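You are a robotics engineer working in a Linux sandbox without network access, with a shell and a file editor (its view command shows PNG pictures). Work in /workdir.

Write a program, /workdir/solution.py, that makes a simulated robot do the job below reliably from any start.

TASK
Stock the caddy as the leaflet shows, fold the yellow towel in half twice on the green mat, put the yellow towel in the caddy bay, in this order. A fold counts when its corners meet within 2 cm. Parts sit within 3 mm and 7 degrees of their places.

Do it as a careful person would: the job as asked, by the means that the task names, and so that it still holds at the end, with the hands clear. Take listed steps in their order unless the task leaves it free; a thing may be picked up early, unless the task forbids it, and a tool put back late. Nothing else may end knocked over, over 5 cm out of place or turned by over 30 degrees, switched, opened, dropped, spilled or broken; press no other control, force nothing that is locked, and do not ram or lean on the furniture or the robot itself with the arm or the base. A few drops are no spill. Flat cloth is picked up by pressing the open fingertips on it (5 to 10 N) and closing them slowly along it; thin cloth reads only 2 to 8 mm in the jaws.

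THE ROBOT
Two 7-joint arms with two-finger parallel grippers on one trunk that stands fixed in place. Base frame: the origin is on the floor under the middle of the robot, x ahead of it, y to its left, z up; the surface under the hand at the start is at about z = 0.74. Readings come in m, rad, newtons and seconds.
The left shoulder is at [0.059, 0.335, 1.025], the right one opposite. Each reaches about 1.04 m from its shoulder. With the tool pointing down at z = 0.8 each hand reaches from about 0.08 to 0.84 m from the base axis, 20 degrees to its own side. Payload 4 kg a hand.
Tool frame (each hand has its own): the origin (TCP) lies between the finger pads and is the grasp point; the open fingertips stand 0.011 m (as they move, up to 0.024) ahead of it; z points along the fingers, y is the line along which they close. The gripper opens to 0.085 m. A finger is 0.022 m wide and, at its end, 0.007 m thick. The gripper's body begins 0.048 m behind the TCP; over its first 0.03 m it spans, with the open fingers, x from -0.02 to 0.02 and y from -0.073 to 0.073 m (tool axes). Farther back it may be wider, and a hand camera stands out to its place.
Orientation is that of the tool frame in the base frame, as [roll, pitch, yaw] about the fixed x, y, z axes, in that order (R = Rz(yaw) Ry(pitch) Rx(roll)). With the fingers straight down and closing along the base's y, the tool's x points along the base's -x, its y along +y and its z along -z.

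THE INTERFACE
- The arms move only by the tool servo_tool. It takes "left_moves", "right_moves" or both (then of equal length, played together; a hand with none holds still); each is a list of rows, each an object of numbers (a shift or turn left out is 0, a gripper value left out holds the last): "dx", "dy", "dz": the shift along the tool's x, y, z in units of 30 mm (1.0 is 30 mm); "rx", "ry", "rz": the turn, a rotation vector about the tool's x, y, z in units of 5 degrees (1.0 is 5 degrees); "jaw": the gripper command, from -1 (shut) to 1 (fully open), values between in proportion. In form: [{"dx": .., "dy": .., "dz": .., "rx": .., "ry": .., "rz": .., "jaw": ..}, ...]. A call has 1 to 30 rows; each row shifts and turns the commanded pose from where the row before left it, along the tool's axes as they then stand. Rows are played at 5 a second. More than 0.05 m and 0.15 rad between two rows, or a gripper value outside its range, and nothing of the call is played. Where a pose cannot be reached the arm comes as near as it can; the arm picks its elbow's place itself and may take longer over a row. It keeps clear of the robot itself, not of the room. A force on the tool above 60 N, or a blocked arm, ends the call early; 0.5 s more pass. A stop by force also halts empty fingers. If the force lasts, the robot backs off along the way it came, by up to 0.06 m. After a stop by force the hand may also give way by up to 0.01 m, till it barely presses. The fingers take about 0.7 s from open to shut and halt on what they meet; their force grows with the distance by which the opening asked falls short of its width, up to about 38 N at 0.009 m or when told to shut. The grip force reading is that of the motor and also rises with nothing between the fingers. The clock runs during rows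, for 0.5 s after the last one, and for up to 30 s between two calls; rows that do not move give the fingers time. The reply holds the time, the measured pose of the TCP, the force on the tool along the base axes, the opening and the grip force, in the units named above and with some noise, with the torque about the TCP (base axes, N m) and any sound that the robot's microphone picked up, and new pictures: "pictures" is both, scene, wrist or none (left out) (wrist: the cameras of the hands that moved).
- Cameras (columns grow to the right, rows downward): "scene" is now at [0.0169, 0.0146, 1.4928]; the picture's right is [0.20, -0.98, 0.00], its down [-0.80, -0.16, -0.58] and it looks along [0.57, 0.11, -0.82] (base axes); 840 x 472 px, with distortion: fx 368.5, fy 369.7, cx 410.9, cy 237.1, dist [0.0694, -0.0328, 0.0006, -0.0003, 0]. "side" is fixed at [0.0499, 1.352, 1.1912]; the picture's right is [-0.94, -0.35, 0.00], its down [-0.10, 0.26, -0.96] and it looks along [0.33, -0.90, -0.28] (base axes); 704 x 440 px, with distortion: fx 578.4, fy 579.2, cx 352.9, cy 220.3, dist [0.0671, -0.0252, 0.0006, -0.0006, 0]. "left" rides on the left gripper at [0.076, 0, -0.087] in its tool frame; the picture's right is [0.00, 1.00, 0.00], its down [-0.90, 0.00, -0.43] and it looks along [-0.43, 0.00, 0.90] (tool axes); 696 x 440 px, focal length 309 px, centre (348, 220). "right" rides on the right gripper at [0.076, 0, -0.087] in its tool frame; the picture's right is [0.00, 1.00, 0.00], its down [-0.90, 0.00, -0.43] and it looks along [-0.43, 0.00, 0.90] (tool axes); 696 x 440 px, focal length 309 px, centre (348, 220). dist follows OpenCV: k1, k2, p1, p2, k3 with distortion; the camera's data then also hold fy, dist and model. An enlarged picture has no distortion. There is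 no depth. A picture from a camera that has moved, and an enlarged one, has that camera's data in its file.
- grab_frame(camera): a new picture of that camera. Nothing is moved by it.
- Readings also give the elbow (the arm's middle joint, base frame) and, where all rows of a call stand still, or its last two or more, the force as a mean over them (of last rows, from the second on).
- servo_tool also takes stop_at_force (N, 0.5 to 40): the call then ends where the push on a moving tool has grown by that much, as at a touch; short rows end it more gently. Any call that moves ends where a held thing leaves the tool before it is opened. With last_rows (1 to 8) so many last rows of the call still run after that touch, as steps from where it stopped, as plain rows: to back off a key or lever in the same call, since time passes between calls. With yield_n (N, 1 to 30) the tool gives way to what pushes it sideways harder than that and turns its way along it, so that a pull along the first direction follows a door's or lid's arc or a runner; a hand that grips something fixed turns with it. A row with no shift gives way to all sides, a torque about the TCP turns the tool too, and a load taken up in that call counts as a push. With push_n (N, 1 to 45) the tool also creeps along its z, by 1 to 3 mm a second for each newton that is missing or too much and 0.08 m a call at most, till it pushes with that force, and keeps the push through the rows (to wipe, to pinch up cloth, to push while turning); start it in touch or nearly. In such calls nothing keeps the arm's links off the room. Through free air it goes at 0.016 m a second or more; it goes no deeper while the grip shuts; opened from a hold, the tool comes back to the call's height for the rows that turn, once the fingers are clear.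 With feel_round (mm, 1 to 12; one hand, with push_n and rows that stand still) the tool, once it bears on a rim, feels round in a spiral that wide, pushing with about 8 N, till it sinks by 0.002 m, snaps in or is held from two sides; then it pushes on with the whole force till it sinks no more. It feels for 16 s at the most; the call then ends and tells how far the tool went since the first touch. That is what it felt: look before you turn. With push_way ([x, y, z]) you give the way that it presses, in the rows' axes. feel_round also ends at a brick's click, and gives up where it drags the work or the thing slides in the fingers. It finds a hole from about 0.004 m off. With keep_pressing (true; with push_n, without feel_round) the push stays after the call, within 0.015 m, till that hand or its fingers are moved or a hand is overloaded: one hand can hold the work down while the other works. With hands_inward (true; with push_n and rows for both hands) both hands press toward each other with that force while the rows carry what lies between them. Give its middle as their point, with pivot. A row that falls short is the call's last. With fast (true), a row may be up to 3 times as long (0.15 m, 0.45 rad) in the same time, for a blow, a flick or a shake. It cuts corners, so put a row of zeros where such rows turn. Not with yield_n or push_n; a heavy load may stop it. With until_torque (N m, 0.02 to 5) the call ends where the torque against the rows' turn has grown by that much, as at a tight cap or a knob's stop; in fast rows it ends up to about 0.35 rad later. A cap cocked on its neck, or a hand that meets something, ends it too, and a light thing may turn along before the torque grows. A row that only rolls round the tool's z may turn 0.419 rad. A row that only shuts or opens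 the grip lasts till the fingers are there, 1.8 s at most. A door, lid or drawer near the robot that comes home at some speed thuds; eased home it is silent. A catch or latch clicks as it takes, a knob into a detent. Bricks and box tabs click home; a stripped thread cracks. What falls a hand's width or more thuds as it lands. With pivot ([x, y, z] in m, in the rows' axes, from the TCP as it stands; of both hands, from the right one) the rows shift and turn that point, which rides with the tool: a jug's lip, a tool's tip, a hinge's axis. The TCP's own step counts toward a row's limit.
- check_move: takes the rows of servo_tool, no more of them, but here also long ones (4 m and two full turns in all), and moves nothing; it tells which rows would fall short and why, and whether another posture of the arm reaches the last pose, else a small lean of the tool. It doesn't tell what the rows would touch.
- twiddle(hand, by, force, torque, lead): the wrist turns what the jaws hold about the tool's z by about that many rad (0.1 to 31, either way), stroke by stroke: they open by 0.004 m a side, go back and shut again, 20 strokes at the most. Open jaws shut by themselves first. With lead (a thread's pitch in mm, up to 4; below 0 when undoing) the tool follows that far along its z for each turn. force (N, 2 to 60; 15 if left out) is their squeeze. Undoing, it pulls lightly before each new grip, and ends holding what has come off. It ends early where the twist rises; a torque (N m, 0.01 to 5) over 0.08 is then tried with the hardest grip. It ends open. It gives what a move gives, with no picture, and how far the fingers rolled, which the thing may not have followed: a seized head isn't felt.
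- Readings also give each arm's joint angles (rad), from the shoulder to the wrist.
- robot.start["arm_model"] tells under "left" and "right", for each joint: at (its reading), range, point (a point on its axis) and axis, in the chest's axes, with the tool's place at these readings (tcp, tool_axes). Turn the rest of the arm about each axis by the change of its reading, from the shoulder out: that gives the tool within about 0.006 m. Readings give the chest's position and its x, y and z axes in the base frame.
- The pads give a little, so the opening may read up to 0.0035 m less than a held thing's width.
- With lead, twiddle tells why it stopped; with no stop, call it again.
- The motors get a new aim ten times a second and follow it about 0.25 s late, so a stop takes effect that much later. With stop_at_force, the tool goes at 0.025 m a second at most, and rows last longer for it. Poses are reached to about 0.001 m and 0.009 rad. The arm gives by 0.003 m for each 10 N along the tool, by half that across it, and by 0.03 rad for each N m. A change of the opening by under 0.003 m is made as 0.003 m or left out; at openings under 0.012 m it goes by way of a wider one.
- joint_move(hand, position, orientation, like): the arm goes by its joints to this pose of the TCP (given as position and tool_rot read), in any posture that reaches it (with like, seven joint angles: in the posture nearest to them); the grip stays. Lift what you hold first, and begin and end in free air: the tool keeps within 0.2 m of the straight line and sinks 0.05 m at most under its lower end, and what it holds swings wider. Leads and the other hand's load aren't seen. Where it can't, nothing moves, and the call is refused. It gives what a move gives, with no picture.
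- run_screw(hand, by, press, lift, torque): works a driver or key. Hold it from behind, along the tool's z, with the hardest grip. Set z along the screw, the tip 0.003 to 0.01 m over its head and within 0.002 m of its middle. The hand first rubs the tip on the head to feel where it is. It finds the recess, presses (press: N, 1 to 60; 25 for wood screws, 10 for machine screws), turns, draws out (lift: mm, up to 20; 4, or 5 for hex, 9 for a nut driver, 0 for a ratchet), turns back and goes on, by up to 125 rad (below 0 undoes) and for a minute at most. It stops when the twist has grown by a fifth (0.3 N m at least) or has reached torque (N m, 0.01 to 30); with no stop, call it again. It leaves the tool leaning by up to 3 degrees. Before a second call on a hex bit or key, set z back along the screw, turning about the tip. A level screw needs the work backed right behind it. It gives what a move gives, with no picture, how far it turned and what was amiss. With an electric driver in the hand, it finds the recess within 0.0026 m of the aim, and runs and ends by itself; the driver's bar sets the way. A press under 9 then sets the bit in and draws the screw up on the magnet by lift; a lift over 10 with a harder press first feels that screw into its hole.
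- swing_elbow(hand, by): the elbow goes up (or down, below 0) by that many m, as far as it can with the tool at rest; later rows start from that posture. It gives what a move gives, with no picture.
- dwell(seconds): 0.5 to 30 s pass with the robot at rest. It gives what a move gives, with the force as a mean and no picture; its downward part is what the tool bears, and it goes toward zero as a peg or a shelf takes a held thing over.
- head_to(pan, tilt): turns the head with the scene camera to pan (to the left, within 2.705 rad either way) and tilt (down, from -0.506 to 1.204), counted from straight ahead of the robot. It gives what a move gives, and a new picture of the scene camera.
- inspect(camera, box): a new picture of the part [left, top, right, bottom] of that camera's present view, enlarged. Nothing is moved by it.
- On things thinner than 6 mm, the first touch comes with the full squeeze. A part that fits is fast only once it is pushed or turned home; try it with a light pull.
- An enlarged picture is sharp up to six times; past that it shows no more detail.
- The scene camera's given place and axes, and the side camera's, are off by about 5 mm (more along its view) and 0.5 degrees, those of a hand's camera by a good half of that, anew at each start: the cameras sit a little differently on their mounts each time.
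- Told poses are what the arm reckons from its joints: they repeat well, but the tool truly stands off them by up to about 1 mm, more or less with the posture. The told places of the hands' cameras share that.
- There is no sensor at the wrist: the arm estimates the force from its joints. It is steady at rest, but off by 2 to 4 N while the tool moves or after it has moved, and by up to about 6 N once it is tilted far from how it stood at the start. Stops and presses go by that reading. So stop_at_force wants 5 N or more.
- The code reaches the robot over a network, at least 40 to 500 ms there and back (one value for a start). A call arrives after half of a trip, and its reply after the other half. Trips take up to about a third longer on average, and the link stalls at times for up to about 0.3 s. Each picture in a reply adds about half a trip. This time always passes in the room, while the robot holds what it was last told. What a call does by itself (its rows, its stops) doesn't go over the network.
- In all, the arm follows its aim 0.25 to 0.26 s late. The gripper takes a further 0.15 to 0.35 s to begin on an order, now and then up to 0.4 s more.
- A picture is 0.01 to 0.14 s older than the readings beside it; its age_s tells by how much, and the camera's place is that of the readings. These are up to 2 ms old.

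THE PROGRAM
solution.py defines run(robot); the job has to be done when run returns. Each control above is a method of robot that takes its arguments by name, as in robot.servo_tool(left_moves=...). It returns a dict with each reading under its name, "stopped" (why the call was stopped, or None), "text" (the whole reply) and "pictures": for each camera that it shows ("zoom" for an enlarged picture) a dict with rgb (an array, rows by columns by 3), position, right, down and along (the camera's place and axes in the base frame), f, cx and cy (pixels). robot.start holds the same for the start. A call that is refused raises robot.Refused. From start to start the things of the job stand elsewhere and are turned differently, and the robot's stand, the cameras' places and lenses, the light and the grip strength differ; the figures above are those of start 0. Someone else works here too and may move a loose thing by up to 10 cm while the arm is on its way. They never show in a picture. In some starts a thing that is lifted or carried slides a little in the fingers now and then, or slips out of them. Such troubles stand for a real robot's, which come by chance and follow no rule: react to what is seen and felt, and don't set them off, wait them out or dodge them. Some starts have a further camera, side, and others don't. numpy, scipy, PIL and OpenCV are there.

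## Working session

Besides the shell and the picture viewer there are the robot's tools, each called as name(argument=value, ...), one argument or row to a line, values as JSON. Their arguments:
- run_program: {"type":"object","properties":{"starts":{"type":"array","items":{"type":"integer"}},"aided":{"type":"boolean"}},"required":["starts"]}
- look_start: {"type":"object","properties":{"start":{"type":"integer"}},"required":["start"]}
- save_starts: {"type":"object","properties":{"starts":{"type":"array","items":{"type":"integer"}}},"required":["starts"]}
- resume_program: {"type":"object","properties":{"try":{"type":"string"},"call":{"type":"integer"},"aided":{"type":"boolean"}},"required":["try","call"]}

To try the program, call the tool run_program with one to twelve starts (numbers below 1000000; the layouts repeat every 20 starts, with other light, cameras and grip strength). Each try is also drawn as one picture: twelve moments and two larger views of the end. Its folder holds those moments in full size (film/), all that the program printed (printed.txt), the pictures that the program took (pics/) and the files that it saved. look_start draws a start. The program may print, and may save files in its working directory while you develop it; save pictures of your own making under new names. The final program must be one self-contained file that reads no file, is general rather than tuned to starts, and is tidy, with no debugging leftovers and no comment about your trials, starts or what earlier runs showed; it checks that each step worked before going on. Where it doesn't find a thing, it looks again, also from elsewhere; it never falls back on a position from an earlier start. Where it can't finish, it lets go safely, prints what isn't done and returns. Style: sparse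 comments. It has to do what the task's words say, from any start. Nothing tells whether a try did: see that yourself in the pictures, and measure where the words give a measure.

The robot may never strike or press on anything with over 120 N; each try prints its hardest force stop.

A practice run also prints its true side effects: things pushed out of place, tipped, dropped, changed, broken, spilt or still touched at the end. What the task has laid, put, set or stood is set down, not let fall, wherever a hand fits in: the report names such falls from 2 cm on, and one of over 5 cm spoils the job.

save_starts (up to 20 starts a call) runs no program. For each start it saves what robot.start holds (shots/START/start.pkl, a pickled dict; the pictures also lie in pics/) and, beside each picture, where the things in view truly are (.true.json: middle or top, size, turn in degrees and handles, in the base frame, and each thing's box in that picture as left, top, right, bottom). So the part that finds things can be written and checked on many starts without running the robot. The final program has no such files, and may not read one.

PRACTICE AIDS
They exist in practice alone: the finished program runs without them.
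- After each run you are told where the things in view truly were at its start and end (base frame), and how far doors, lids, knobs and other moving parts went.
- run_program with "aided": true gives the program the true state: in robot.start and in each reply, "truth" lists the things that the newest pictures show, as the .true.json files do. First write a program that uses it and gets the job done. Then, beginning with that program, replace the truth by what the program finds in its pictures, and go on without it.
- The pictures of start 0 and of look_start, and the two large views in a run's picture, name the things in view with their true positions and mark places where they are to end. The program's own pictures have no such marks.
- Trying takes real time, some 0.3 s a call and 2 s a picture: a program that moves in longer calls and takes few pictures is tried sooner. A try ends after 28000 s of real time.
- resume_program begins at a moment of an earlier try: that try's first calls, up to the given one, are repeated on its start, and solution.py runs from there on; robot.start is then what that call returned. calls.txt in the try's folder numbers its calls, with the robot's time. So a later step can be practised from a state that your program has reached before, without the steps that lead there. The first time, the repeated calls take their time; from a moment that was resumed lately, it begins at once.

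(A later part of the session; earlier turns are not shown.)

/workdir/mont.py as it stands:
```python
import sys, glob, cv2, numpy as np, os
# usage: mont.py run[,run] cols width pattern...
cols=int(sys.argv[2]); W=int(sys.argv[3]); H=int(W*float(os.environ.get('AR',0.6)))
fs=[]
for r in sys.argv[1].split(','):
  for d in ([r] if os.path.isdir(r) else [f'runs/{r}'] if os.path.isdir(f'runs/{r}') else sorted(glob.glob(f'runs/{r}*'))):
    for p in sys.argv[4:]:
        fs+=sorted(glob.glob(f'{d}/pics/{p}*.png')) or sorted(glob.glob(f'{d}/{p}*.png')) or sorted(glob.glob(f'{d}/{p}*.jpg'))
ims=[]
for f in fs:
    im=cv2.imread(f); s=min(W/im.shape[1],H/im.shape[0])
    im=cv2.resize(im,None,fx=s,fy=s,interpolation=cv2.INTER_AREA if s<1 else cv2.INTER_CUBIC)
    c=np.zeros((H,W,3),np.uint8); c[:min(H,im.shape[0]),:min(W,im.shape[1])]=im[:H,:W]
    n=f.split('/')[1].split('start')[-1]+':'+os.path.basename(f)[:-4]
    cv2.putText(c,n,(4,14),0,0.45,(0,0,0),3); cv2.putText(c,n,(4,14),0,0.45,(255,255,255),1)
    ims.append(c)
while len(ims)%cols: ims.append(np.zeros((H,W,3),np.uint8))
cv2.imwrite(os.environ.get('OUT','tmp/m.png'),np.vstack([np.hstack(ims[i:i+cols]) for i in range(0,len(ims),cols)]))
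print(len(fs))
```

run_program(
  starts=[0,1,2,3,4,5,6,7,8,9,10,11],
  aided=true,
)

```text
start 0: the program ran to its end; ended at 396 s after 188 calls; force stops 0; side effects: none; picture: runs/040_start0/film.png
truly, at the start (base frame, m): mix oil bottle middle [0.643, -0.261, 0.789], turned -168.0 degrees; mix oil bottle middle [0.756, -0.239, 0.789], turned 22.0 degrees; fuel stabilizer bottle middle [0.402, -0.228, 0.796], turned 96.0 degrees; grease jar middle [0.553, -0.246, 0.769], turned -61.0 degrees; plug socket middle [0.409, -0.165, 0.771], turned -177.0 degrees; long spark plug middle [0.46, -0.182, 0.787], turned 0.0 degrees; long spark plug middle [0.46, -0.23, 0.787], turned 0.0 degrees; tire gauge middle [0.46, -0.278, 0.808], turned 0.0 degrees; yellow towel middle [0.635, 0.331, 0.764], its own corners [[0.618, 0.339, 0.743], [0.616, 0.234, 0.75], [0.602, 0.24, 0.759], [0.692, 0.39, 0.743]], 24% lying open; green mat top [0.6, 0.335, 0.742], turned -90.0 degrees; caddy bay top [0.519, -0.01, 0.744], turned -90.0 degrees; tractor caddy middle [0.575, -0.01, 0.757], turned -90.0 degrees
truly, at the end (base frame, m): mix oil bottle middle [0.701, 0.072, 0.793], turned -148.0 degrees; mix oil bottle middle [0.702, 0.013, 0.793], turned 72.0 degrees; fuel stabilizer bottle middle [0.702, -0.047, 0.8], turned 146.0 degrees; grease jar middle [0.64, 0.068, 0.773], turned -61.0 degrees; plug socket middle [0.409, -0.165, 0.771], turned -177.0 degrees; long spark plug middle [0.46, -0.182, 0.787], turned 0.0 degrees; long spark plug middle [0.46, -0.23, 0.787], turned 0.0 degrees; tire gauge middle [0.702, -0.1, 0.807], turned 20.0 degrees; yellow towel middle [0.635, 0.331, 0.764], its own corners [[0.618, 0.339, 0.743], [0.616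, 0.234, 0.75], [0.602, 0.24, 0.759], [0.692, 0.39, 0.743]], 24% lying open; green mat top [0.6, 0.335, 0.742], turned -90.0 degrees; caddy bay top [0.519, -0.01, 0.744], turned -90.0 degrees; tractor caddy middle [0.575, -0.01, 0.757], turned -90.0 degrees; leaflet middle [0.94, -0.102, 0.873], turned -86.0 degrees

start 1: the program ran to its end; ended at 431 s after 239 calls; force stops 0; side effects: none; picture: runs/040_start1/film.png
truly, at the start (base frame, m): mix oil bottle middle [0.461, -0.372, 0.789], turned 104.0 degrees; mix oil bottle middle [0.66, -0.434, 0.789], turned -148.0 degrees; fuel stabilizer bottle middle [0.813, -0.373, 0.796], turned 88.0 degrees; grease jar middle [0.526, -0.448, 0.769], turned 173.0 degrees; plug socket middle [0.464, -0.263, 0.771], turned 51.0 degrees; long spark plug middle [0.51, -0.282, 0.787], turned 0.0 degrees; long spark plug middle [0.51, -0.33, 0.787], turned 0.0 degrees; tire gauge middle [0.51, -0.378, 0.808], turned 0.0 degrees; yellow towel middle [0.638, 0.208, 0.764], its own corners [[0.62, 0.221, 0.743], [0.601, 0.114, 0.764], [0.568, 0.138, 0.773], [0.711, 0.263, 0.743]], 24% lying open; green mat top [0.65, 0.235, 0.742], turned -90.0 degrees; caddy bay top [0.569, -0.11, 0.744], turned -90.0 degrees; tractor caddy middle [0.625, -0.11, 0.757], turned -90.0 degrees
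truly, at the end (base frame, m): mix oil bottle middle [0.751, -0.088, 0.793], turned 154.0 degrees; mix oil bottle middle [0.751, -0.028, 0.793], turned -118.0 degrees; fuel stabilizer bottle middle [0.751, -0.148, 0.8], turned 138.0 degrees; grease jar middle [0.69, -0.033, 0.773], turned -167.0 degrees; plug socket middle [0.691, -0.091, 0.775], turned 1.0 degrees; long spark plug middle [0.69, -0.192, 0.787], turned 30.0 degrees; long spark plug middle [0.69, -0.143, 0.787], turned -30.0 degrees; tire gauge middle [0.751, -0.199, 0.807], turned 20.0 degrees; yellow towel middle [0.552, -0.121, 0.753], its own corners [[0.612, -0.018, 0.747], [0.582, -0.047, 0.76], [0.619, -0.103, 0.745], [0.62, -0.11, 0.757]], 30% lying open; green mat top [0.65, 0.235, 0.742], turned -90.0 degrees; caddy bay top [0.568, -0.11, 0.744], turned -90.0 degrees; tractor caddy middle [0.624, -0.11, 0.757], turned -90.0 degrees; leaflet middle [0.983, -0.154, 0.873], turned -97.0 degrees

start 2: the program ran to its end; ended at 426 s after 244 calls; force stops 0; side effects: none; picture: runs/040_start2/film.png
truly, at the start (base frame, m): mix oil bottle middle [0.653, -0.395, 0.789], turned 4.0 degrees; mix oil bottle middle [0.807, -0.191, 0.789], turned 58.0 degrees; fuel stabilizer bottle middle [0.624, -0.325, 0.796], turned 168.0 degrees; grease jar middle [0.693, -0.293, 0.769], turned 135.0 degrees; plug socket middle [0.507, -0.323, 0.771], turned -20.0 degrees; long spark plug middle [0.46, -0.282, 0.787], turned 0.0 degrees; long spark plug middle [0.46, -0.33, 0.787], turned 0.0 degrees; tire gauge middle [0.46, -0.378, 0.808], turned 0.0 degrees; yellow towel middle [0.576, 0.245, 0.768], its own corners [[0.554, 0.264, 0.743], [0.529, 0.163, 0.757], [0.51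, 0.177, 0.762], [0.645, 0.297, 0.743]], 19% lying open; caddy bay top [0.519, -0.11, 0.744], turned -90.0 degrees; tractor caddy middle [0.575, -0.11, 0.757], turned -90.0 degrees
truly, at the end (base frame, m): mix oil bottle middle [0.702, -0.027, 0.793], turned 64.0 degrees; mix oil bottle middle [0.702, -0.087, 0.793], turned 119.0 degrees; fuel stabilizer bottle middle [0.702, -0.148, 0.8], turned -132.0 degrees; grease jar middle [0.641, -0.032, 0.773], turned 134.0 degrees; plug socket middle [0.641, -0.089, 0.775], turned -60.0 degrees; long spark plug middle [0.641, -0.193, 0.787], turned 30.0 degrees; long spark plug middle [0.641, -0.142, 0.787], turned -30.0 degrees; tire gauge middle [0.702, -0.2, 0.807], turned 30.0 degrees; yellow towel middle [0.51, -0.104, 0.748], its own corners [[0.567, -0.016, 0.755], [0.555, -0.024, 0.745], [0.583, -0.024, 0.749], [0.583, -0.024, 0.751]], 27% lying open; green mat top [0.6, 0.235, 0.742], turned -90.0 degrees; caddy bay top [0.518, -0.11, 0.744], turned -90.0 degrees; tractor caddy middle [0.575, -0.11, 0.757], turned -90.0 degrees; leaflet middle [0.95, -0.163, 0.873], turned -88.0 degrees

start 3: the program ran to its end; ended at 431 s after 243 calls; force stops 0; side effects: none; picture: runs/040_start3/film.png
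truly, at the start (base frame, m): mix oil bottle middle [0.481, -0.371, 0.789], turned 1.0 degrees; mix oil bottle middle [0.593, -0.341, 0.789], turned -35.0 degrees; fuel stabilizer bottle middle [0.368, -0.379, 0.796], turned -148.0 degrees; grease jar middle [0.669, -0.241, 0.769], turned -125.0 degrees; plug socket middle [0.524, -0.264, 0.771], turned 54.0 degrees; long spark plug middle [0.36, -0.232, 0.787], turned 0.0 degrees; long spark plug middle [0.36, -0.28, 0.787], turned 0.0 degrees; tire gauge middle [0.36, -0.328, 0.808], turned 0.0 degrees; yellow towel middle [0.514, 0.246, 0.762], its own corners [[0.49, 0.266, 0.743], [0.498, 0.161, 0.782], [0.457, 0.155, 0.785], [0.597, 0.281, 0.743]], 25% lying open; green mat top [0.5, 0.285, 0.742], turned -90.0 degrees; caddy bay top [0.419, -0.06, 0.744], turned -90.0 degrees; tractor caddy middle [0.475, -0.06, 0.757], turned -90.0 degrees
truly, at the end (base frame, m): mix oil bottle middle [0.602, -0.038, 0.793], turned 61.0 degrees; mix oil bottle middle [0.602, 0.023, 0.793], turned -2.0 degrees; fuel stabilizer bottle middle [0.602, -0.099, 0.8], turned -158.0 degrees; grease jar middle [0.54, 0.018, 0.773], turned -156.0 degrees; plug socket middle [0.541, -0.039, 0.775], turned 4.0 degrees; long spark plug middle [0.541, -0.143, 0.787], turned 26.0 degrees; long spark plug middle [0.542, -0.093, 0.787], turned -30.0 degrees; tire gauge middle [0.603, -0.15, 0.807], turned 21.0 degrees; yellow towel middle [0.451, 0.188, 0.749], its own corners [[0.325, 0.348, 0.743], [0.604, 0.32, 0.757], [0.543, 0.059, 0.786], [0.321, 0.076, 0.743]], 81% lying open; green mat top [0.5, 0.285, 0.742], turned -90.0 degrees; caddy bay top [0.419, -0.06, 0.744], turned -90.0 degrees; tractor caddy middle [0.475, -0.06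, 0.757], turned -90.0 degrees; leaflet middle [0.847, -0.141, 0.873], turned -88.0 degrees

start 4: the program ran to its end; ended at 579 s after 309 calls; force stops 0; side effects: none; picture: runs/040_start4/film.png
truly, at the start (base frame, m): mix oil bottle middle [0.617, -0.389, 0.789], turned 90.0 degrees; mix oil bottle middle [0.659, -0.239, 0.789], turned -87.0 degrees; fuel stabilizer bottle middle [0.513, -0.258, 0.796], turned -172.0 degrees; grease jar middle [0.514, -0.319, 0.769], turned -75.0 degrees; plug socket middle [0.605, -0.235, 0.771], turned 163.0 degrees; long spark plug middle [0.41, -0.232, 0.787], turned 0.0 degrees; long spark plug middle [0.41, -0.28, 0.787], turned 0.0 degrees; tire gauge middle [0.41, -0.328, 0.808], turned 0.0 degrees; yellow towel middle [0.576, 0.344, 0.768], its own corners [[0.552, 0.361, 0.743], [0.539, 0.26, 0.747], [0.533, 0.268, 0.769], [0.636, 0.412, 0.743]], 20% lying open; green mat top [0.55, 0.285, 0.742], turned -90.0 degrees; caddy bay top [0.469, -0.06, 0.744], turned -90.0 degrees; tractor caddy middle [0.525, -0.06, 0.757], turned -90.0 degrees; leaflet middle [0.866, -0.181, 0.873], turned -94.0 degrees
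truly, at the end (base frame, m): mix oil bottle middle [0.652, 0.022, 0.793], turned 120.0 degrees; mix oil bottle middle [0.652, -0.037, 0.793], turned -37.0 degrees; fuel stabilizer bottle middle [0.652, -0.097, 0.8], turned -162.0 degrees; grease jar middle [0.591, 0.019, 0.773], turned -56.0 degrees; plug socket middle [0.59, -0.039, 0.775], turned 112.0 degrees; long spark plug middle [0.592, -0.142, 0.787], turned 30.0 degrees; long spark plug middle [0.59, -0.092, 0.787], turned -30.0 degrees; tire gauge middle [0.652, -0.149, 0.807], turned 21.0 degrees; yellow towel middle [0.615, 0.278, 0.747], its own corners [[0.727, 0.136, 0.758], [0.595, 0.391, 0.743], [0.486, 0.434, 0.743], [0.491, 0.152, 0.761]], 68% lying open; green mat top [0.55, 0.285, 0.742], turned -90.0 degrees; caddy bay top [0.469, -0.06, 0.744], turned -90.0 degrees; tractor caddy middle [0.525, -0.06, 0.757], turned -90.0 degrees; leaflet middle [0.866, -0.181, 0.873], turned -94.0 degrees

start 5: the program ran to its end; ended at 542 s after 284 calls; force stops 0; side effects: none; picture: runs/040_start5/film.png
truly, at the start (base frame, m): mix oil bottle middle [0.64, -0.379, 0.789], turned -80.0 degrees; mix oil bottle middle [0.653, -0.511, 0.789], turned 44.0 degrees; fuel stabilizer bottle middle [0.559, -0.399, 0.796], turned 6.0 degrees; grease jar middle [0.352, -0.54, 0.769], turned -150.0 degrees; plug socket middle [0.421, -0.457, 0.771], turned 124.0 degrees; long spark plug middle [0.36, -0.382, 0.787], turned 0.0 degrees; long spark plug middle [0.36, -0.43, 0.787], turned 0.0 degrees; tire gauge middle [0.36, -0.478, 0.808], turned 0.0 degrees; yellow towel middle [0.468, 0.172, 0.764], its own corners [[0.45, 0.198, 0.743], [0.419, 0.077, 0.778], [0.403,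 0.109, 0.769], [0.565, 0.206, 0.743]], 26% lying open; green mat top [0.5, 0.135, 0.742], turned -90.0 degrees; caddy bay top [0.419, -0.21, 0.744], turned -90.0 degrees; tractor caddy middle [0.475, -0.21, 0.757], turned -90.0 degrees
truly, at the end (base frame, m): mix oil bottle middle [0.609, -0.135, 0.793], turned -63.0 degrees; mix oil bottle middle [0.604, -0.194, 0.793], turned 111.0 degrees; fuel stabilizer bottle middle [0.601, -0.255, 0.8], turned 72.0 degrees; grease jar middle [0.546, -0.135, 0.773], turned -104.0 degrees; plug socket middle [0.543, -0.193, 0.775], turned 100.0 degrees; long spark plug middle [0.537, -0.296, 0.787], turned 25.0 degrees; long spark plug middle [0.541, -0.246, 0.787], turned 30.0 degrees; tire gauge middle [0.598, -0.307, 0.807], turned -23.0 degrees; yellow towel middle [0.403, -0.2, 0.749], its own corners [[0.471, -0.117, 0.747], [0.462, -0.126, 0.761], [0.471, -0.121, 0.759], [0.444, -0.122, 0.747]], 26% lying open; green mat top [0.5, 0.135, 0.742], turned -90.0 degrees; caddy bay top [0.42, -0.206, 0.744], turned -94.0 degrees; tractor caddy middle [0.476, -0.209, 0.757], turned -94.0 degrees; leaflet middle [0.844, -0.212, 0.873], turned -91.0 degrees

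start 6: the program ran to its end; ended at 544 s after 278 calls; force stops 0; side effects: none; picture: runs/040_start6/film.png
truly, at the start (base frame, m): mix oil bottle middle [0.484, -0.225, 0.789], turned 4.0 degrees; mix oil bottle middle [0.43, -0.312, 0.789], turned -73.0 degrees; fuel stabilizer bottle middle [0.51, -0.312, 0.796], turned -76.0 degrees; grease jar middle [0.656, -0.226, 0.769], turned 61.0 degrees; plug socket middle [0.626, -0.304, 0.771], turned 137.0 degrees; long spark plug middle [0.36, -0.232, 0.787], turned 0.0 degrees; long spark plug middle [0.36, -0.28, 0.787], turned 0.0 degrees; tire gauge middle [0.36, -0.328, 0.808], turned 0.0 degrees; yellow towel middle [0.538, 0.258, 0.764], its own corners [[0.508, 0.277, 0.743], [0.517, 0.155, 0.777], [0.472, 0.218, 0.779], [0.624, 0.315, 0.743]], 24% lying open; green mat top [0.5, 0.285, 0.742], turned -90.0 degrees; caddy bay top [0.419, -0.06, 0.744], turned -90.0 degrees; tractor caddy middle [0.475, -0.06, 0.757], turned -90.0 degrees
truly, at the end (base frame, m): mix oil bottle middle [0.603, 0.022, 0.793], turned -6.0 degrees; mix oil bottle middle [0.603, -0.037, 0.793], turned -23.0 degrees; fuel stabilizer bottle middle [0.602, -0.097, 0.8], turned -26.0 degrees; grease jar middle [0.541, 0.018, 0.773], turned 61.0 degrees; plug socket middle [0.542, -0.04, 0.775], turned 97.0 degrees; long spark plug middle [0.542, -0.091, 0.787], turned -30.0 degrees; long spark plug middle [0.541, -0.142, 0.787], turned 30.0 degrees; tire gauge middle [0.602, -0.151, 0.807], turned 20.0 degrees; yellow towel middle [0.557, 0.208, 0.748], its own corners [[0.443, 0.052, 0.744], [0.702, 0.081, 0.752], [0.687, 0.344, 0.757], [0.403, 0.352, 0.743]], 84% lying open; green mat top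 [0.5, 0.285, 0.742], turned -90.0 degrees; caddy bay top [0.419, -0.06, 0.744], turned -90.0 degrees; tractor caddy middle [0.475, -0.06, 0.757], turned -90.0 degrees; leaflet middle [0.829, -0.175, 0.873], turned -82.0 degrees

start 7: the program ran to its end; ended at 495 s after 155 calls; force stops 0; side effects: none; picture: runs/040_start7/film.png
truly, at the start (base frame, m): mix oil bottle middle [0.442, -0.335, 0.789], turned -63.0 degrees; mix oil bottle middle [0.577, -0.186, 0.789], turned -117.0 degrees; fuel stabilizer bottle middle [0.526, -0.339, 0.796], turned -91.0 degrees; grease jar middle [0.51, -0.231, 0.769], turned -170.0 degrees; plug socket middle [0.308, -0.17, 0.771], turned 0.0 degrees; long spark plug middle [0.36, -0.182, 0.787], turned 0.0 degrees; long spark plug middle [0.36, -0.23, 0.787], turned 0.0 degrees; tire gauge middle [0.36, -0.278, 0.808], turned 0.0 degrees; yellow towel middle [0.529, 0.277, 0.76], its own corners [[0.533, 0.291, 0.743], [0.453, 0.226, 0.746], [0.455, 0.21, 0.757], [0.662, 0.313, 0.744]], 28% lying open; green mat top [0.5, 0.335, 0.742], turned -90.0 degrees; caddy bay top [0.419, -0.01, 0.744], turned -90.0 degrees; tractor caddy middle [0.475, -0.01, 0.757], turned -90.0 degrees; leaflet middle [0.828, -0.079, 0.873], turned -98.0 degrees
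truly, at the end (base frame, m): mix oil bottle middle [0.602, 0.014, 0.793], turned -3.0 degrees; mix oil bottle middle [0.602, 0.073, 0.793], turned -108.0 degrees; fuel stabilizer bottle middle [0.594, -0.377, 0.761], turned -151.0 degrees; grease jar middle [0.51, -0.231, 0.769], turned -170.0 degrees; plug socket middle [0.308, -0.17, 0.771], turned 0.0 degrees; long spark plug middle [0.36, -0.182, 0.787], turned 0.0 degrees; long spark plug middle [0.36, -0.23, 0.787], turned 0.0 degrees; tire gauge middle [0.36, -0.278, 0.808], turned 0.0 degrees; yellow towel middle [0.529, 0.277, 0.76], its own corners [[0.533, 0.291, 0.743], [0.453, 0.226, 0.746], [0.455, 0.21, 0.757], [0.662, 0.313, 0.744]], 28% lying open; green mat top [0.5, 0.335, 0.742], turned -90.0 degrees; caddy bay top [0.419, -0.01, 0.744], turned -90.0 degrees; tractor caddy middle [0.475, -0.01, 0.757], turned -90.0 degrees; leaflet middle [0.828, -0.079, 0.873], turned -98.0 degrees

start 8: the program ran to its end; ended at 530 s after 268 calls; force stops 0; side effects: none; picture: runs/040_start8/film.png
truly, at the start (base frame, m): mix oil bottle middle [0.571, -0.223, 0.789], turned -146.0 degrees; mix oil bottle middle [0.35, -0.217, 0.789], turned -45.0 degrees; fuel stabilizer bottle middle [0.486, -0.24, 0.796], turned 133.0 degrees; grease jar middle [0.667, -0.335, 0.769], turned 144.0 degrees; plug socket middle [0.485, -0.39, 0.771], turned 5.0 degrees; long spark plug middle [0.41, -0.232, 0.787], turned 0.0 degrees; long spark plug middle [0.41, -0.28, 0.787], turned 0.0 degrees; tire gauge middle [0.41, -0.328, 0.808], turned 0.0 degrees; yellow towel middle [0.613, 0.236, 0.763], its own corners [[0.589, 0.254, 0.743], [0.564, 0.139, 0.768], [0.552, 0.18, 0.773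], [0.699, 0.285, 0.743]], 24% lying open; green mat top [0.55, 0.285, 0.742], turned -90.0 degrees; caddy bay top [0.469, -0.06, 0.744], turned -90.0 degrees; tractor caddy middle [0.525, -0.06, 0.757], turned -90.0 degrees
truly, at the end (base frame, m): mix oil bottle middle [0.65, 0.019, 0.793], turned -125.0 degrees; mix oil bottle middle [0.65, -0.04, 0.793], turned -4.0 degrees; fuel stabilizer bottle middle [0.652, -0.099, 0.8], turned -176.0 degrees; grease jar middle [0.588, 0.016, 0.773], turned 155.0 degrees; plug socket middle [0.59, -0.042, 0.775], turned -25.0 degrees; long spark plug middle [0.592, -0.144, 0.787], turned 31.0 degrees; long spark plug middle [0.591, -0.095, 0.787], turned -29.0 degrees; tire gauge middle [0.653, -0.152, 0.807], turned 31.0 degrees; yellow towel middle [0.467, 0.176, 0.746], its own corners [[0.601, 0.049, 0.748], [0.341, 0.046, 0.741], [0.343, 0.337, 0.743], [0.614, 0.327, 0.756]], 86% lying open; green mat top [0.55, 0.285, 0.742], turned -90.0 degrees; caddy bay top [0.468, -0.065, 0.744], turned -89.0 degrees; tractor caddy middle [0.524, -0.064, 0.757], turned -89.0 degrees; leaflet middle [0.894, -0.124, 0.873], turned -91.0 degrees

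start 9: the program ran to its end; ended at 579 s after 297 calls; force stops 0; side effects: none; picture: runs/040_start9/film.png
truly, at the start (base frame, m): mix oil bottle middle [0.531, -0.394, 0.789], turned 168.0 degrees; mix oil bottle middle [0.428, -0.384, 0.789], turned -172.0 degrees; fuel stabilizer bottle middle [0.61, -0.5, 0.796], turned 11.0 degrees; grease jar middle [0.677, -0.365, 0.769], turned -105.0 degrees; plug socket middle [0.35, -0.535, 0.771], turned -89.0 degrees; long spark plug middle [0.36, -0.382, 0.787], turned 0.0 degrees; long spark plug middle [0.36, -0.43, 0.787], turned 0.0 degrees; tire gauge middle [0.36, -0.478, 0.808], turned 0.0 degrees; yellow towel middle [0.54, 0.152, 0.762], its own corners [[0.523, 0.165, 0.743], [0.498, 0.055, 0.775], [0.495, 0.051, 0.782], [0.634, 0.211, 0.743]], 27% lying open; green mat top [0.5, 0.135, 0.742], turned -90.0 degrees; caddy bay top [0.419, -0.21, 0.744], turned -90.0 degrees; tractor caddy middle [0.475, -0.21, 0.757], turned -90.0 degrees
truly, at the end (base frame, m): mix oil bottle middle [0.6, -0.13, 0.793], turned -160.0 degrees; mix oil bottle middle [0.602, -0.189, 0.793], turned -100.0 degrees; fuel stabilizer bottle middle [0.603, -0.25, 0.8], turned 87.0 degrees; grease jar middle [0.538, -0.137, 0.773], turned -143.0 degrees; plug socket middle [0.54, -0.195, 0.775], turned -88.0 degrees; long spark plug middle [0.542, -0.246, 0.787], turned -28.0 degrees; long spark plug middle [0.543, -0.296, 0.787], turned 32.0 degrees; tire gauge middle [0.606, -0.301, 0.807], turned -27.0 degrees; yellow towel middle [0.505, 0.142, 0.744], its own corners [[0.387, 0.324, 0.743], [0.648, 0.262, 0.743], [0.628, -0.037, 0.752], [0.34, 0.002, 0.743]], 97% lying open; green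 mat top [0.5, 0.135, 0.742], turned -90.0 degrees; caddy bay top [0.419, -0.218, 0.744], turned -88.0 degrees; tractor caddy middle [0.476, -0.216, 0.757], turned -88.0 degrees; leaflet middle [0.83, -0.299, 0.873], turned -93.0 degrees

start 10: the program ran to its end; ended at 548 s after 293 calls; force stops 0; side effects: none; picture: runs/040_start10/film.png
truly, at the start (base frame, m): mix oil bottle middle [0.46, -0.238, 0.789], turned -170.0 degrees; mix oil bottle middle [0.539, -0.357, 0.789], turned 48.0 degrees; fuel stabilizer bottle middle [0.474, -0.36, 0.796], turned -10.0 degrees; grease jar middle [0.371, -0.373, 0.769], turned 135.0 degrees; plug socket middle [0.271, -0.398, 0.771], turned -79.0 degrees; long spark plug middle [0.31, -0.232, 0.787], turned 0.0 degrees; long spark plug middle [0.31, -0.28, 0.787], turned 0.0 degrees; tire gauge middle [0.31, -0.328, 0.808], turned 0.0 degrees; yellow towel middle [0.5, 0.298, 0.766], its own corners [[0.487, 0.302, 0.743], [0.51, 0.2, 0.781], [0.452, 0.229, 0.75], [0.556, 0.335, 0.743]], 20% lying open; green mat top [0.45, 0.285, 0.742], turned -90.0 degrees; caddy bay top [0.369, -0.06, 0.744], turned -90.0 degrees; tractor caddy middle [0.425, -0.06, 0.757], turned -90.0 degrees; leaflet middle [0.789, -0.165, 0.873], turned -93.0 degrees
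truly, at the end (base frame, m): mix oil bottle middle [0.551, -0.038, 0.793], turned -129.0 degrees; mix oil bottle middle [0.552, 0.021, 0.793], turned 78.0 degrees; fuel stabilizer bottle middle [0.553, -0.098, 0.8], turned 50.0 degrees; grease jar middle [0.491, 0.017, 0.773], turned 155.0 degrees; plug socket middle [0.491, -0.041, 0.775], turned 82.0 degrees; long spark plug middle [0.49, -0.143, 0.787], turned 30.0 degrees; long spark plug middle [0.491, -0.092, 0.787], turned -30.0 degrees; tire gauge middle [0.552, -0.15, 0.807], turned 29.0 degrees; yellow towel middle [0.373, -0.077, 0.754], its own corners [[0.42, 0.02, 0.746], [0.415, -0.077, 0.745], [0.438, -0.021, 0.746], [0.436, 0.005, 0.766]], 28% lying open; green mat top [0.45, 0.285, 0.742], turned -90.0 degrees; caddy bay top [0.368, -0.06, 0.744], turned -90.0 degrees; tractor caddy middle [0.425, -0.06, 0.757], turned -90.0 degrees; leaflet middle [0.789, -0.165, 0.873], turned -93.0 degrees

start 11: the program ran to its end; ended at 429 s after 241 calls; force stops 0; side effects: none; picture: runs/040_start11/film.png
truly, at the start (base frame, m): mix oil bottle middle [0.43, -0.413, 0.789], turned -91.0 degrees; mix oil bottle middle [0.627, -0.289, 0.789], turned 109.0 degrees; fuel stabilizer bottle middle [0.312, -0.324, 0.796], turned -90.0 degrees; grease jar middle [0.463, -0.35, 0.769], turned -178.0 degrees; plug socket middle [0.561, -0.346, 0.771], turned -46.0 degrees; long spark plug middle [0.36, -0.282, 0.787], turned 0.0 degrees; long spark plug middle [0.36, -0.33, 0.787], turned 0.0 degrees; tire gauge middle [0.36, -0.378, 0.808], turned 0.0 degrees; yellow towel middle [0.484, 0.249, 0.763], its own corners [[0.473, 0.273, 0.743], [0.4, 0.192, 0.754], [0.422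, 0.182, 0.775], [0.602, 0.299, 0.743]], 26% lying open; green mat top [0.5, 0.235, 0.742], turned -90.0 degrees; caddy bay top [0.419, -0.11, 0.744], turned -90.0 degrees; leaflet middle [0.799, -0.227, 0.873], turned -92.0 degrees; tractor caddy middle [0.475, -0.11, 0.757], turned -90.0 degrees
truly, at the end (base frame, m): mix oil bottle middle [0.602, -0.028, 0.793], turned -61.0 degrees; mix oil bottle middle [0.602, -0.087, 0.793], turned 159.0 degrees; fuel stabilizer bottle middle [0.602, -0.148, 0.8], turned -30.0 degrees; grease jar middle [0.541, -0.032, 0.773], turned -158.0 degrees; plug socket middle [0.54, -0.09, 0.775], turned -86.0 degrees; long spark plug middle [0.54, -0.142, 0.787], turned -30.0 degrees; long spark plug middle [0.541, -0.191, 0.787], turned 31.0 degrees; tire gauge middle [0.602, -0.199, 0.807], turned 20.0 degrees; yellow towel middle [0.412, -0.103, 0.751], its own corners [[0.494, -0.03, 0.745], [0.476, -0.04, 0.77], [0.462, -0.031, 0.746], [0.49, -0.039, 0.747]], 26% lying open; green mat top [0.5, 0.235, 0.742], turned -90.0 degrees; caddy bay top [0.419, -0.11, 0.744], turned -90.0 degrees; tractor caddy middle [0.475, -0.11, 0.757], turned -90.0 degrees; leaflet middle [0.799, -0.227, 0.873], turned -92.0 degrees
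```

```bash
cd /workdir; for s in 1 2 3 4 5 6 8 9 10 11; do echo "#### $s"; grep -E "^===|gaps|LOST|UNFIN|NOT|NO TIP|      >" runs/040_start$s/log.txt | sed -e 's/ \[\[[0-9].*\]\]$//' | cut -c1-170; done
```

```text
#### 1
      > 68.1 stopped in row 9 (right hand): the force on the tool changed by as much as was asked
      > 89.6 stopped in row 9 (right hand): the force on the tool changed by as much as was asked
      > 167.5 stopped in row 9 (right hand): the force on the tool changed by as much as was asked
=== 0 211.6 folds 0 area 0.26 box [151, 220] short [32, 22, 24, 35] stray 26 0.24
=== 1 239.2 folds 0 area 0.33 box [167, 243] short [9, 7, 45, 39] stray 29 0.31
      > 261.0 stopped in row 3 (right hand): the force on the tool changed by as much as was asked
=== 2 279.6 folds 0 area 0.87 box [294, 333] short [5, 17, 4, 2] stray 42 0.83
=== 3 313.4 folds 0 area 1.02 box [300, 331] short [4, 5, 0, 5] stray 4 0.97
   gaps fold1 [((3, 0), [-4, 6, 1]), ((1, 2), [3, -5, 1])]
   gaps rolled [((3, 0), [5, 6, 1]), ((1, 2), [-7, -4, 0])]
=== 4 352.6 folds 1 area 0.53 box [169, 306] short [6, 8, 1, 2] stray 5 0.51
   gaps fold2 max 60 [(3, [0, 0, 1]), (2, [29, -3, 1]), (0, [35, 49, 3]), (1, [42, 31, 16])]
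=== 5 386.1 folds 2 area 0.30 box [183, 184] short [2, 2, 12, 45] stray 32 0.29
   gaps bay max 93 [(2, [0, 0, 3]), (0, [7, 85, 5]), (3, [-1, -7, 15]), (1, [37, 56, 18])]
   gaps end max 93 [(2, [0, 0, 3]), (0, [-7, 85, 5]), (3, [1, -7, 15]), (1, [-37, 56, 18])]
#### 2
=== 0 204.2 folds 0 area 0.20 box [144, 198] short [9, 1, 33, 12] stray 27 0.19
=== 1 233.1 folds 0 area 0.54 box [176, 383] short [5, 2, 24, 53] stray 38 0.51
      > 250.8 stopped in row 2 (left hand): the force on the tool changed by as much as was asked
=== 2 267.8 folds 0 area 0.91 box [297, 331] short [33, 5, 1, 1] stray 24 0.86
=== 3 277.9 folds 0 area 0.91 box [297, 331] short [30, 5, 1, 2] stray 20 0.87
=== 4 310.6 folds 0 area 1.03 box [300, 333] short [4, 7, 2, 0] stray 5 0.98
   gaps fold1 [((3, 0), [-3, 6, 2]), ((2, 1), [-3, 7, 1])]
   gaps rolled [((3, 0), [8, 6, 4]), ((2, 1), [7, 7, 2])]
=== 5 348.3 folds 1 area 0.54 box [171, 308] short [9, 7, 1, 1] stray 6 0.52
   gaps fold2 max 17 [(1, [0, 0, 1]), (2, [-12, 3, 7]), (3, [-16, -2, 7]), (0, [-13, -1, 9])]
=== 6 383.0 folds 2 area 0.27 box [158, 171] short [4, 10, 4, 5] stray 7 0.25
   gaps bay max 29 [(1, [0, 0, 3]), (2, [-28, 0, 7]), (3, [-28, 0, 9]), (0, [-12, 8, 13])]
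   gaps end max 29 [(1, [0, 0, 3]), (2, [28, 0, 7]), (3, [28, 0, 9]), (0, [12, 8, 13])]
#### 3
=== 0 213.8 folds 0 area 0.28 box [184, 194] short [74, 6, 12, 8] stray 29 0.25
=== 1 242.4 folds 0 area 0.38 box [173, 271] short [18, 30, 41, 19] stray 23 0.36
      > 263.5 stopped in row 1 (right hand): the force on the tool changed by as much as was asked
=== 2 280.6 folds 0 area 0.69 box [235, 335] short [32, 1, 59, 1] stray 34 0.65
      > 298.9 stopped in row 1 (left hand): the force on the tool changed by as much as was asked
=== 3 315.8 folds 0 area 0.89 box [298, 317] short [11, 26, 2, 11] stray 20 0.84
=== 4 342.7 folds 0 area 0.86 box [295, 303] short [5, 10, 17, 21] stray 17 0.81
NO TIP
=== 5 353.6 folds 0 area 0.86 box [295, 305] short [4, 10, 16, 22] stray 17 0.81
NO TIP
=== 6 364.0 folds 0 area 0.86 box [295, 304] short [5, 10, 16, 21] stray 16 0.81
NO TIP
=== 7 374.3 folds 0 area 0.86 box [295, 305] short [4, 9, 15, 22] stray 16 0.81
NO TIP
=== 8 384.8 folds 0 area 0.86 box [295, 304] short [4, 10, 17, 21] stray 16 0.81
NO TIP
=== 9 395.2 folds 0 area 0.86 box [295, 303] short [4, 10, 15, 21] stray 16 0.81
NO TIP
=== 10 405.6 folds 0 area 0.86 box [295, 303] short [5, 10, 16, 22] stray 16 0.81
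NO TIP
=== 11 416.0 folds 0 area 0.86 box [295, 304] short [5, 10, 17, 22] stray 16 0.81
NO TIP
UNFINISHED the towel is not folded
   gaps end [((0, 1), [279, -28, 14]), ((3, 2), [222, -17, 43])]
#### 4
      > 124.9 stopped in row 9 (right hand): the force on the tool changed by as much as was asked
=== 0 208.8 folds 0 area 0.22 box [128, 195] short [20, 3, 41, 21] stray 19 0.2
=== 1 236.2 folds 0 area 0.33 box [176, 263] short [5, 30, 24, 29] stray 19 0.31
      > 259.4 stopped in row 2 (right hand): the force on the tool changed by as much as was asked
=== 2 277.7 folds 0 area 0.83 box [289, 305] short [3, 5, 1, 9] stray 19 0.8
=== 3 301.6 folds 0 area 0.82 box [286, 299] short [4, 2, 2, 10] stray 8 0.79
=== 4 338.3 folds 0 area 0.86 box [298, 303] short [2, 6, 11, 1] stray 11 0.82
=== 5 361.3 folds 0 area 0.86 box [296, 302] short [2, 5, 8, 1] stray 11 0.82
=== 6 398.5 folds 0 area 0.80 box [289, 297] short [4, 11, 5, 3] stray 34 0.77
=== 7 421.0 folds 0 area 0.79 box [278, 300] short [6, 15, 6, 4] stray 35 0.75
      > 441.1 stopped in row 2 (right hand): the force on the tool changed by as much as was asked
=== 8 457.4 folds 0 area 0.82 box [285, 308] short [1, 5, 10, 3] stray 11 0.78
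=== 9 480.4 folds 0 area 0.82 box [285, 306] short [2, 3, 12, 1] stray 10 0.79
=== 10 514.4 folds 0 area 0.77 box [271, 299] short [3, 16, 1, 1] stray 16 0.73
=== 11 539.3 folds 0 area 0.77 box [274, 298] short [3, 23, 4, 1] stray 16 0.73
UNFINISHED the towel is not folded
   gaps end [((1, 2), [-109, 43, 0]), ((0, 3), [-236, 16, 3])]
#### 5
      > 151.9 stopped in row 9 (right hand): the force on the tool changed by as much as was asked
      > 171.4 stopped in row 9 (right hand): the force on the tool changed by as much as was asked
      > 192.0 stopped in row 9 (right hand): the force on the tool changed by as much as was asked
      > 210.1 stopped in row 9 (right hand): the force on the tool changed by as much as was asked
=== 0 217.4 folds 0 area 0.27 box [148, 225] short [17, 7, 33, 23] stray 23 0.26
=== 1 245.0 folds 0 area 0.39 box [209, 256] short [1, 51, 15, 18] stray 26 0.37
=== 2 269.1 folds 0 area 0.39 box [211, 256] short [1, 39, 19, 18] stray 22 0.37
      > 290.2 stopped in row 1 (right hand): the force on the tool changed by as much as was asked
=== 3 307.8 folds 0 area 0.41 box [222, 272] short [12, 10, 9, 21] stray 31 0.38
      > 317.6 stopped in row 9 (left hand): the held thing left the tool
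=== 4 332.5 folds 0 area 0.40 box [202, 277] short [13, 11, 10, 15] stray 20 0.37
      > 357.7 stopped in row 5 (right hand): the force on the tool changed by as much as was asked
=== 5 375.8 folds 0 area 0.48 box [220, 374] short [22, 11, 12, 6] stray 32 0.44
      > 397.1 stopped in row 2 (left hand): the force on the tool changed by as much as was asked
=== 6 414.1 folds 0 area 1.00 box [299, 328] short [1, 8, 7, 3] stray 6 0.96
   gaps fold1 [((2, 1), [9, -8, 7]), ((0, 3), [-2, 10, 0])]
   gaps rolled [((2, 1), [10, -7, 6]), ((0, 3), [9, 9, 2])]
=== 7 461.9 folds 1 area 0.52 box [170, 307] short [14, 7, 2, 0] stray 11 0.51
   gaps fold2 max 23 [(3, [0, 0, 1]), (0, [-8, 15, 4]), (2, [-8, 2, 18]), (1, [1, 6, 23])]
=== 8 500.6 folds 2 area 0.28 box [166, 171] short [6, 8, 3, 6] stray 11 0.26
   gaps bay max 30 [(0, [0, 0, 5]), (3, [27, -5, 5]), (2, [0, -4, 17]), (1, [9, -9, 19])]
   gaps end max 30 [(0, [0, 0, 5]), (3, [-27, -5, 5]), (2, [0, -4, 17]), (1, [-9, -9, 19])]
#### 6
      > 70.0 stopped in row 9 (right hand): the force on the tool changed by as much as was asked
      > 150.7 stopped in row 9 (right hand): the force on the tool changed by as much as was asked
      > 210.2 stopped in row 9 (right hand): the force on the tool changed by as much as was asked
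=== 0 217.4 folds 0 area 0.25 box [154, 196] short [19, 9, 14, 15] stray 13 0.24
=== 1 244.8 folds 0 area 0.32 box [162, 268] short [6, 19, 30, 14] stray 19 0.3
      > 264.9 stopped in row 1 (left hand): the force on the tool changed by as much as was asked
=== 2 282.9 folds 0 area 0.40 box [235, 254] short [42, 4, 9, 16] stray 25 0.38
      > 304.1 stopped in row 2 (right hand): the force on the tool changed by as much as was asked
=== 3 321.0 folds 0 area 0.76 box [276, 307] short [18, 8, 6, 3] stray 31 0.71
      > 340.5 stopped in row 1 (left hand): the force on the tool changed by as much as was asked
=== 4 357.7 folds 0 area 1.01 box [298, 331] short [11, 6, 7, 12] stray 8 0.96
=== 5 377.5 folds 0 area 1.01 box [298, 331] short [4, 4, 2, 15] stray 10 0.96
=== 6 413.5 folds 0 area 1.03 box [301, 333] short [3, 13, 7, 5] stray 9 0.96
=== 7 424.4 folds 0 area 1.02 box [301, 332] short [2, 28, 4, 7] stray 19 0.96
=== 8 460.8 folds 0 area 0.98 box [291, 330] short [3, 7, 16, 4] stray 11 0.94
=== 9 472.5 folds 0 area 1.01 box [301, 332] short [1, 4, 31, 9] stray 22 0.96
      > 496.8 stopped in row 23 (right hand): the held thing left the tool
=== 10 507.4 folds 0 area 1.01 box [302, 329] short [12, 5, 28, 1] stray 20 0.96
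=== 11 529.4 folds 0 area 0.88 box [297, 317] short [1, 25, 14, 2] stray 16 0.84
NO TIP
UNFINISHED the towel is not folded
   gaps end [((3, 2), [284, -8, 14]), ((0, 1), [259, 29, 8])]
#### 8
=== 0 228.0 folds 0 area 0.26 box [144, 230] short [19, 2, 49, 13] stray 25 0.24
=== 1 256.5 folds 0 area 0.32 box [163, 258] short [75, 24, 26, 1] stray 25 0.31
      > 278.4 stopped in row 2 (left hand): the force on the tool changed by as much as was asked
=== 2 295.8 folds 0 area 0.88 box [299, 330] short [23, 3, 12, 1] stray 20 0.82
=== 3 330.1 folds 0 area 1.01 box [303, 327] short [1, 10, 5, 16] stray 13 0.96
=== 4 350.6 folds 0 area 1.02 box [303, 329] short [0, 11, 4, 8] stray 12 0.97
=== 5 374.2 folds 0 area 1.01 box [301, 328] short [1, 10, 1, 16] stray 11 0.96
=== 6 394.6 folds 0 area 1.01 box [301, 328] short [1, 10, 1, 11] stray 11 0.96
=== 7 432.8 folds 0 area 1.00 box [303, 328] short [2, 10, 14, 11] stray 10 0.95
=== 8 461.4 folds 0 area 1.01 box [303, 326] short [3, 8, 11, 5] stray 9 0.97
=== 9 495.6 folds 0 area 1.01 box [301, 332] short [4, 19, 1, 1] stray 12 0.96
=== 10 506.1 folds 0 area 1.00 box [295, 336] short [9, 19, 6, 1] stray 14 0.95
NO TIP
=== 11 517.4 folds 0 area 1.00 box [295, 336] short [9, 20, 6, 1] stray 14 0.95
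UNFINISHED the towel is not folded
   gaps end [((2, 3), [271, -10, 13]), ((1, 0), [260, 3, 7])]
#### 9
      > 67.3 stopped in row 9 (right hand): the force on the tool changed by as much as was asked
=== 0 217.3 folds 0 area 0.28 box [150, 241] short [31, 1, 60, 17] stray 26 0.27
=== 1 245.0 folds 0 area 0.42 box [195, 278] short [29, 27, 58, 8] stray 33 0.41
      > 265.6 stopped in row 2 (right hand): the force on the tool changed by as much as was asked
=== 2 282.8 folds 0 area 0.40 box [186, 311] short [0, 14, 40, 10] stray 19 0.37
      > 304.5 stopped in row 4 (left hand): the force on the tool changed by as much as was asked
=== 3 321.7 folds 0 area 0.47 box [177, 420] short [78, 12, 13, 1] stray 29 0.49
      > 343.1 stopped in row 1 (left hand): the force on the tool changed by as much as was asked
=== 4 360.5 folds 0 area 0.87 box [293, 331] short [6, 7, 4, 15] stray 13 0.82
=== 5 384.1 folds 0 area 0.84 box [300, 325] short [6, 21, 8, 15] stray 16 0.8
=== 6 419.5 folds 0 area 0.98 box [304, 326] short [3, 10, 14, 9] stray 13 0.94
=== 7 439.4 folds 0 area 1.00 box [303, 329] short [1, 4, 10, 9] stray 13 0.95
=== 8 471.4 folds 0 area 1.02 box [304, 332] short [4, 5, 16, 1] stray 13 0.97
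=== 9 481.2 folds 0 area 1.02 box [305, 332] short [4, 7, 15, 0] stray 13 0.97
=== 10 515.6 folds 0 area 0.95 box [299, 330] short [8, 14, 9, 6] stray 33 0.92
=== 11 534.3 folds 0 area 0.95 box [300, 331] short [8, 13, 10, 6] stray 32 0.92
      > 556.9 stopped in row 2 (left hand): the force on the tool changed by as much as was asked
UNFINISHED the towel is not folded
   gaps end [((0, 1), [261, -62, 0]), ((3, 2), [288, -39, 9])]
#### 10
      > 122.5 stopped in row 9 (right hand): the force on the tool changed by as much as was asked
      > 166.8 stopped in row 9 (right hand): the force on the tool changed by as much as was asked
      > 203.6 stopped in row 9 (right hand): the force on the tool changed by as much as was asked
=== 0 210.1 folds 0 area 0.22 box [140, 209] short [8, 32, 27, 31] stray 24 0.2
=== 1 238.1 folds 0 area 0.47 box [198, 350] short [17, 214, 8, 1] stray 56 0.44
=== 2 263.2 folds 0 area 0.47 box [192, 360] short [11, 8, 171, 22] stray 56 0.44
      > 283.6 stopped in row 2 (right hand): the force on the tool changed by as much as was asked
=== 3 301.1 folds 0 area 0.50 box [240, 284] short [9, 15, 33, 5] stray 18 0.53
      > 320.4 stopped in row 2 (left hand): the force on the tool changed by as much as was asked
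=== 4 338.4 folds 0 area 0.45 box [173, 357] short [16, 29, 44, 6] stray 26 0.42
      > 359.5 stopped in row 2 (left hand): the force on the tool changed by as much as was asked
=== 5 376.3 folds 0 area 0.64 box [237, 360] short [29, 26, 10, 2] stray 26 0.6
      > 395.9 stopped in row 2 (left hand): the force on the tool changed by as much as was asked
=== 6 413.6 folds 0 area 1.00 box [298, 326] short [1, 7, 6, 9] stray 9 0.95
=== 7 424.4 folds 0 area 1.00 box [298, 327] short [0, 7, 6, 7] stray 10 0.95
   gaps fold1 [((2, 3), [3, -7, 21]), ((1, 0), [-5, 1, 1])]
   gaps rolled [((2, 3), [10, -7, 18]), ((1, 0), [5, 0, 4])]
=== 8 467.2 folds 1 area 0.53 box [157, 331] short [9, 8, 1, 3] stray 6 0.5
   gaps fold2 max 98 [(0, [0, 0, 1]), (1, [-6, -98, 1]), (2, [-37, -51, 1]), (3, [-7, -9, 12])]
=== 9 502.9 folds 2 area 0.32 box [185, 194] short [2, 4, 17, 37] stray 30 0.29
   gaps bay max 97 [(1, [0, 0, 3]), (0, [-5, 97, 4]), (2, [-23, 56, 4]), (3, [-21, 82, 24])]
   gaps end max 97 [(1, [0, 0, 3]), (0, [5, 97, 4]), (2, [23, 56, 4]), (3, [21, 82, 24])]
#### 11
      > 123.6 stopped in row 9 (right hand): the force on the tool changed by as much as was asked
      > 142.2 stopped in row 9 (right hand): the force on the tool changed by as much as was asked
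      > 160.9 stopped in row 9 (right hand): the force on the tool changed by as much as was asked
      > 180.2 stopped in row 9 (right hand): the force on the tool changed by as much as was asked
      > 197.7 stopped in row 9 (right hand): the force on the tool changed by as much as was asked
=== 0 204.8 folds 0 area 0.27 box [149, 234] short [52, 49, 26, 18] stray 35 0.26
=== 1 232.1 folds 0 area 0.37 box [157, 278] short [14, 10, 55, 64] stray 39 0.36
=== 2 262.6 folds 0 area 0.52 box [227, 336] short [1, 2, 10, 40] stray 37 0.49
      > 284.1 stopped in row 4 (right hand): the force on the tool changed by as much as was asked
=== 3 301.7 folds 0 area 1.03 box [304, 331] short [10, 8, 7, 2] stray 7 0.99
=== 4 311.9 folds 0 area 1.03 box [304, 330] short [2, 8, 7, 2] stray 7 0.99
   gaps fold1 [((0, 1), [5, -3, 18]), ((3, 2), [1, 6, 2])]
   gaps rolled [((0, 1), [14, -5, 19]), ((3, 2), [10, 6, 3])]
=== 5 351.1 folds 1 area 0.54 box [157, 335] short [7, 6, 1, 2] stray 6 0.51
   gaps fold2 max 26 [(2, [0, 0, 1]), (3, [-10, 2, 3]), (0, [-8, 5, 4]), (1, [5, -1, 24])]
=== 6 385.2 folds 2 area 0.28 box [157, 176] short [7, 4, 6, 2] stray 4 0.26
   gaps bay max 32 [(0, [0, 0, 3]), (2, [32, -1, 4]), (3, [4, -9, 5]), (1, [18, -10, 28])]
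   gaps end max 32 [(0, [0, 0, 3]), (2, [-32, -1, 4]), (3, [-4, -9, 5]), (1, [-18, -10, 28])]
```

```bash
cd /workdir; AR=1 python3 mont.py 040_start3,040_start4,040_start6,040_start8,040_start9 8 240 it02 it03 it04 it05 it06 it07 it08 it09
```

```text
40
```

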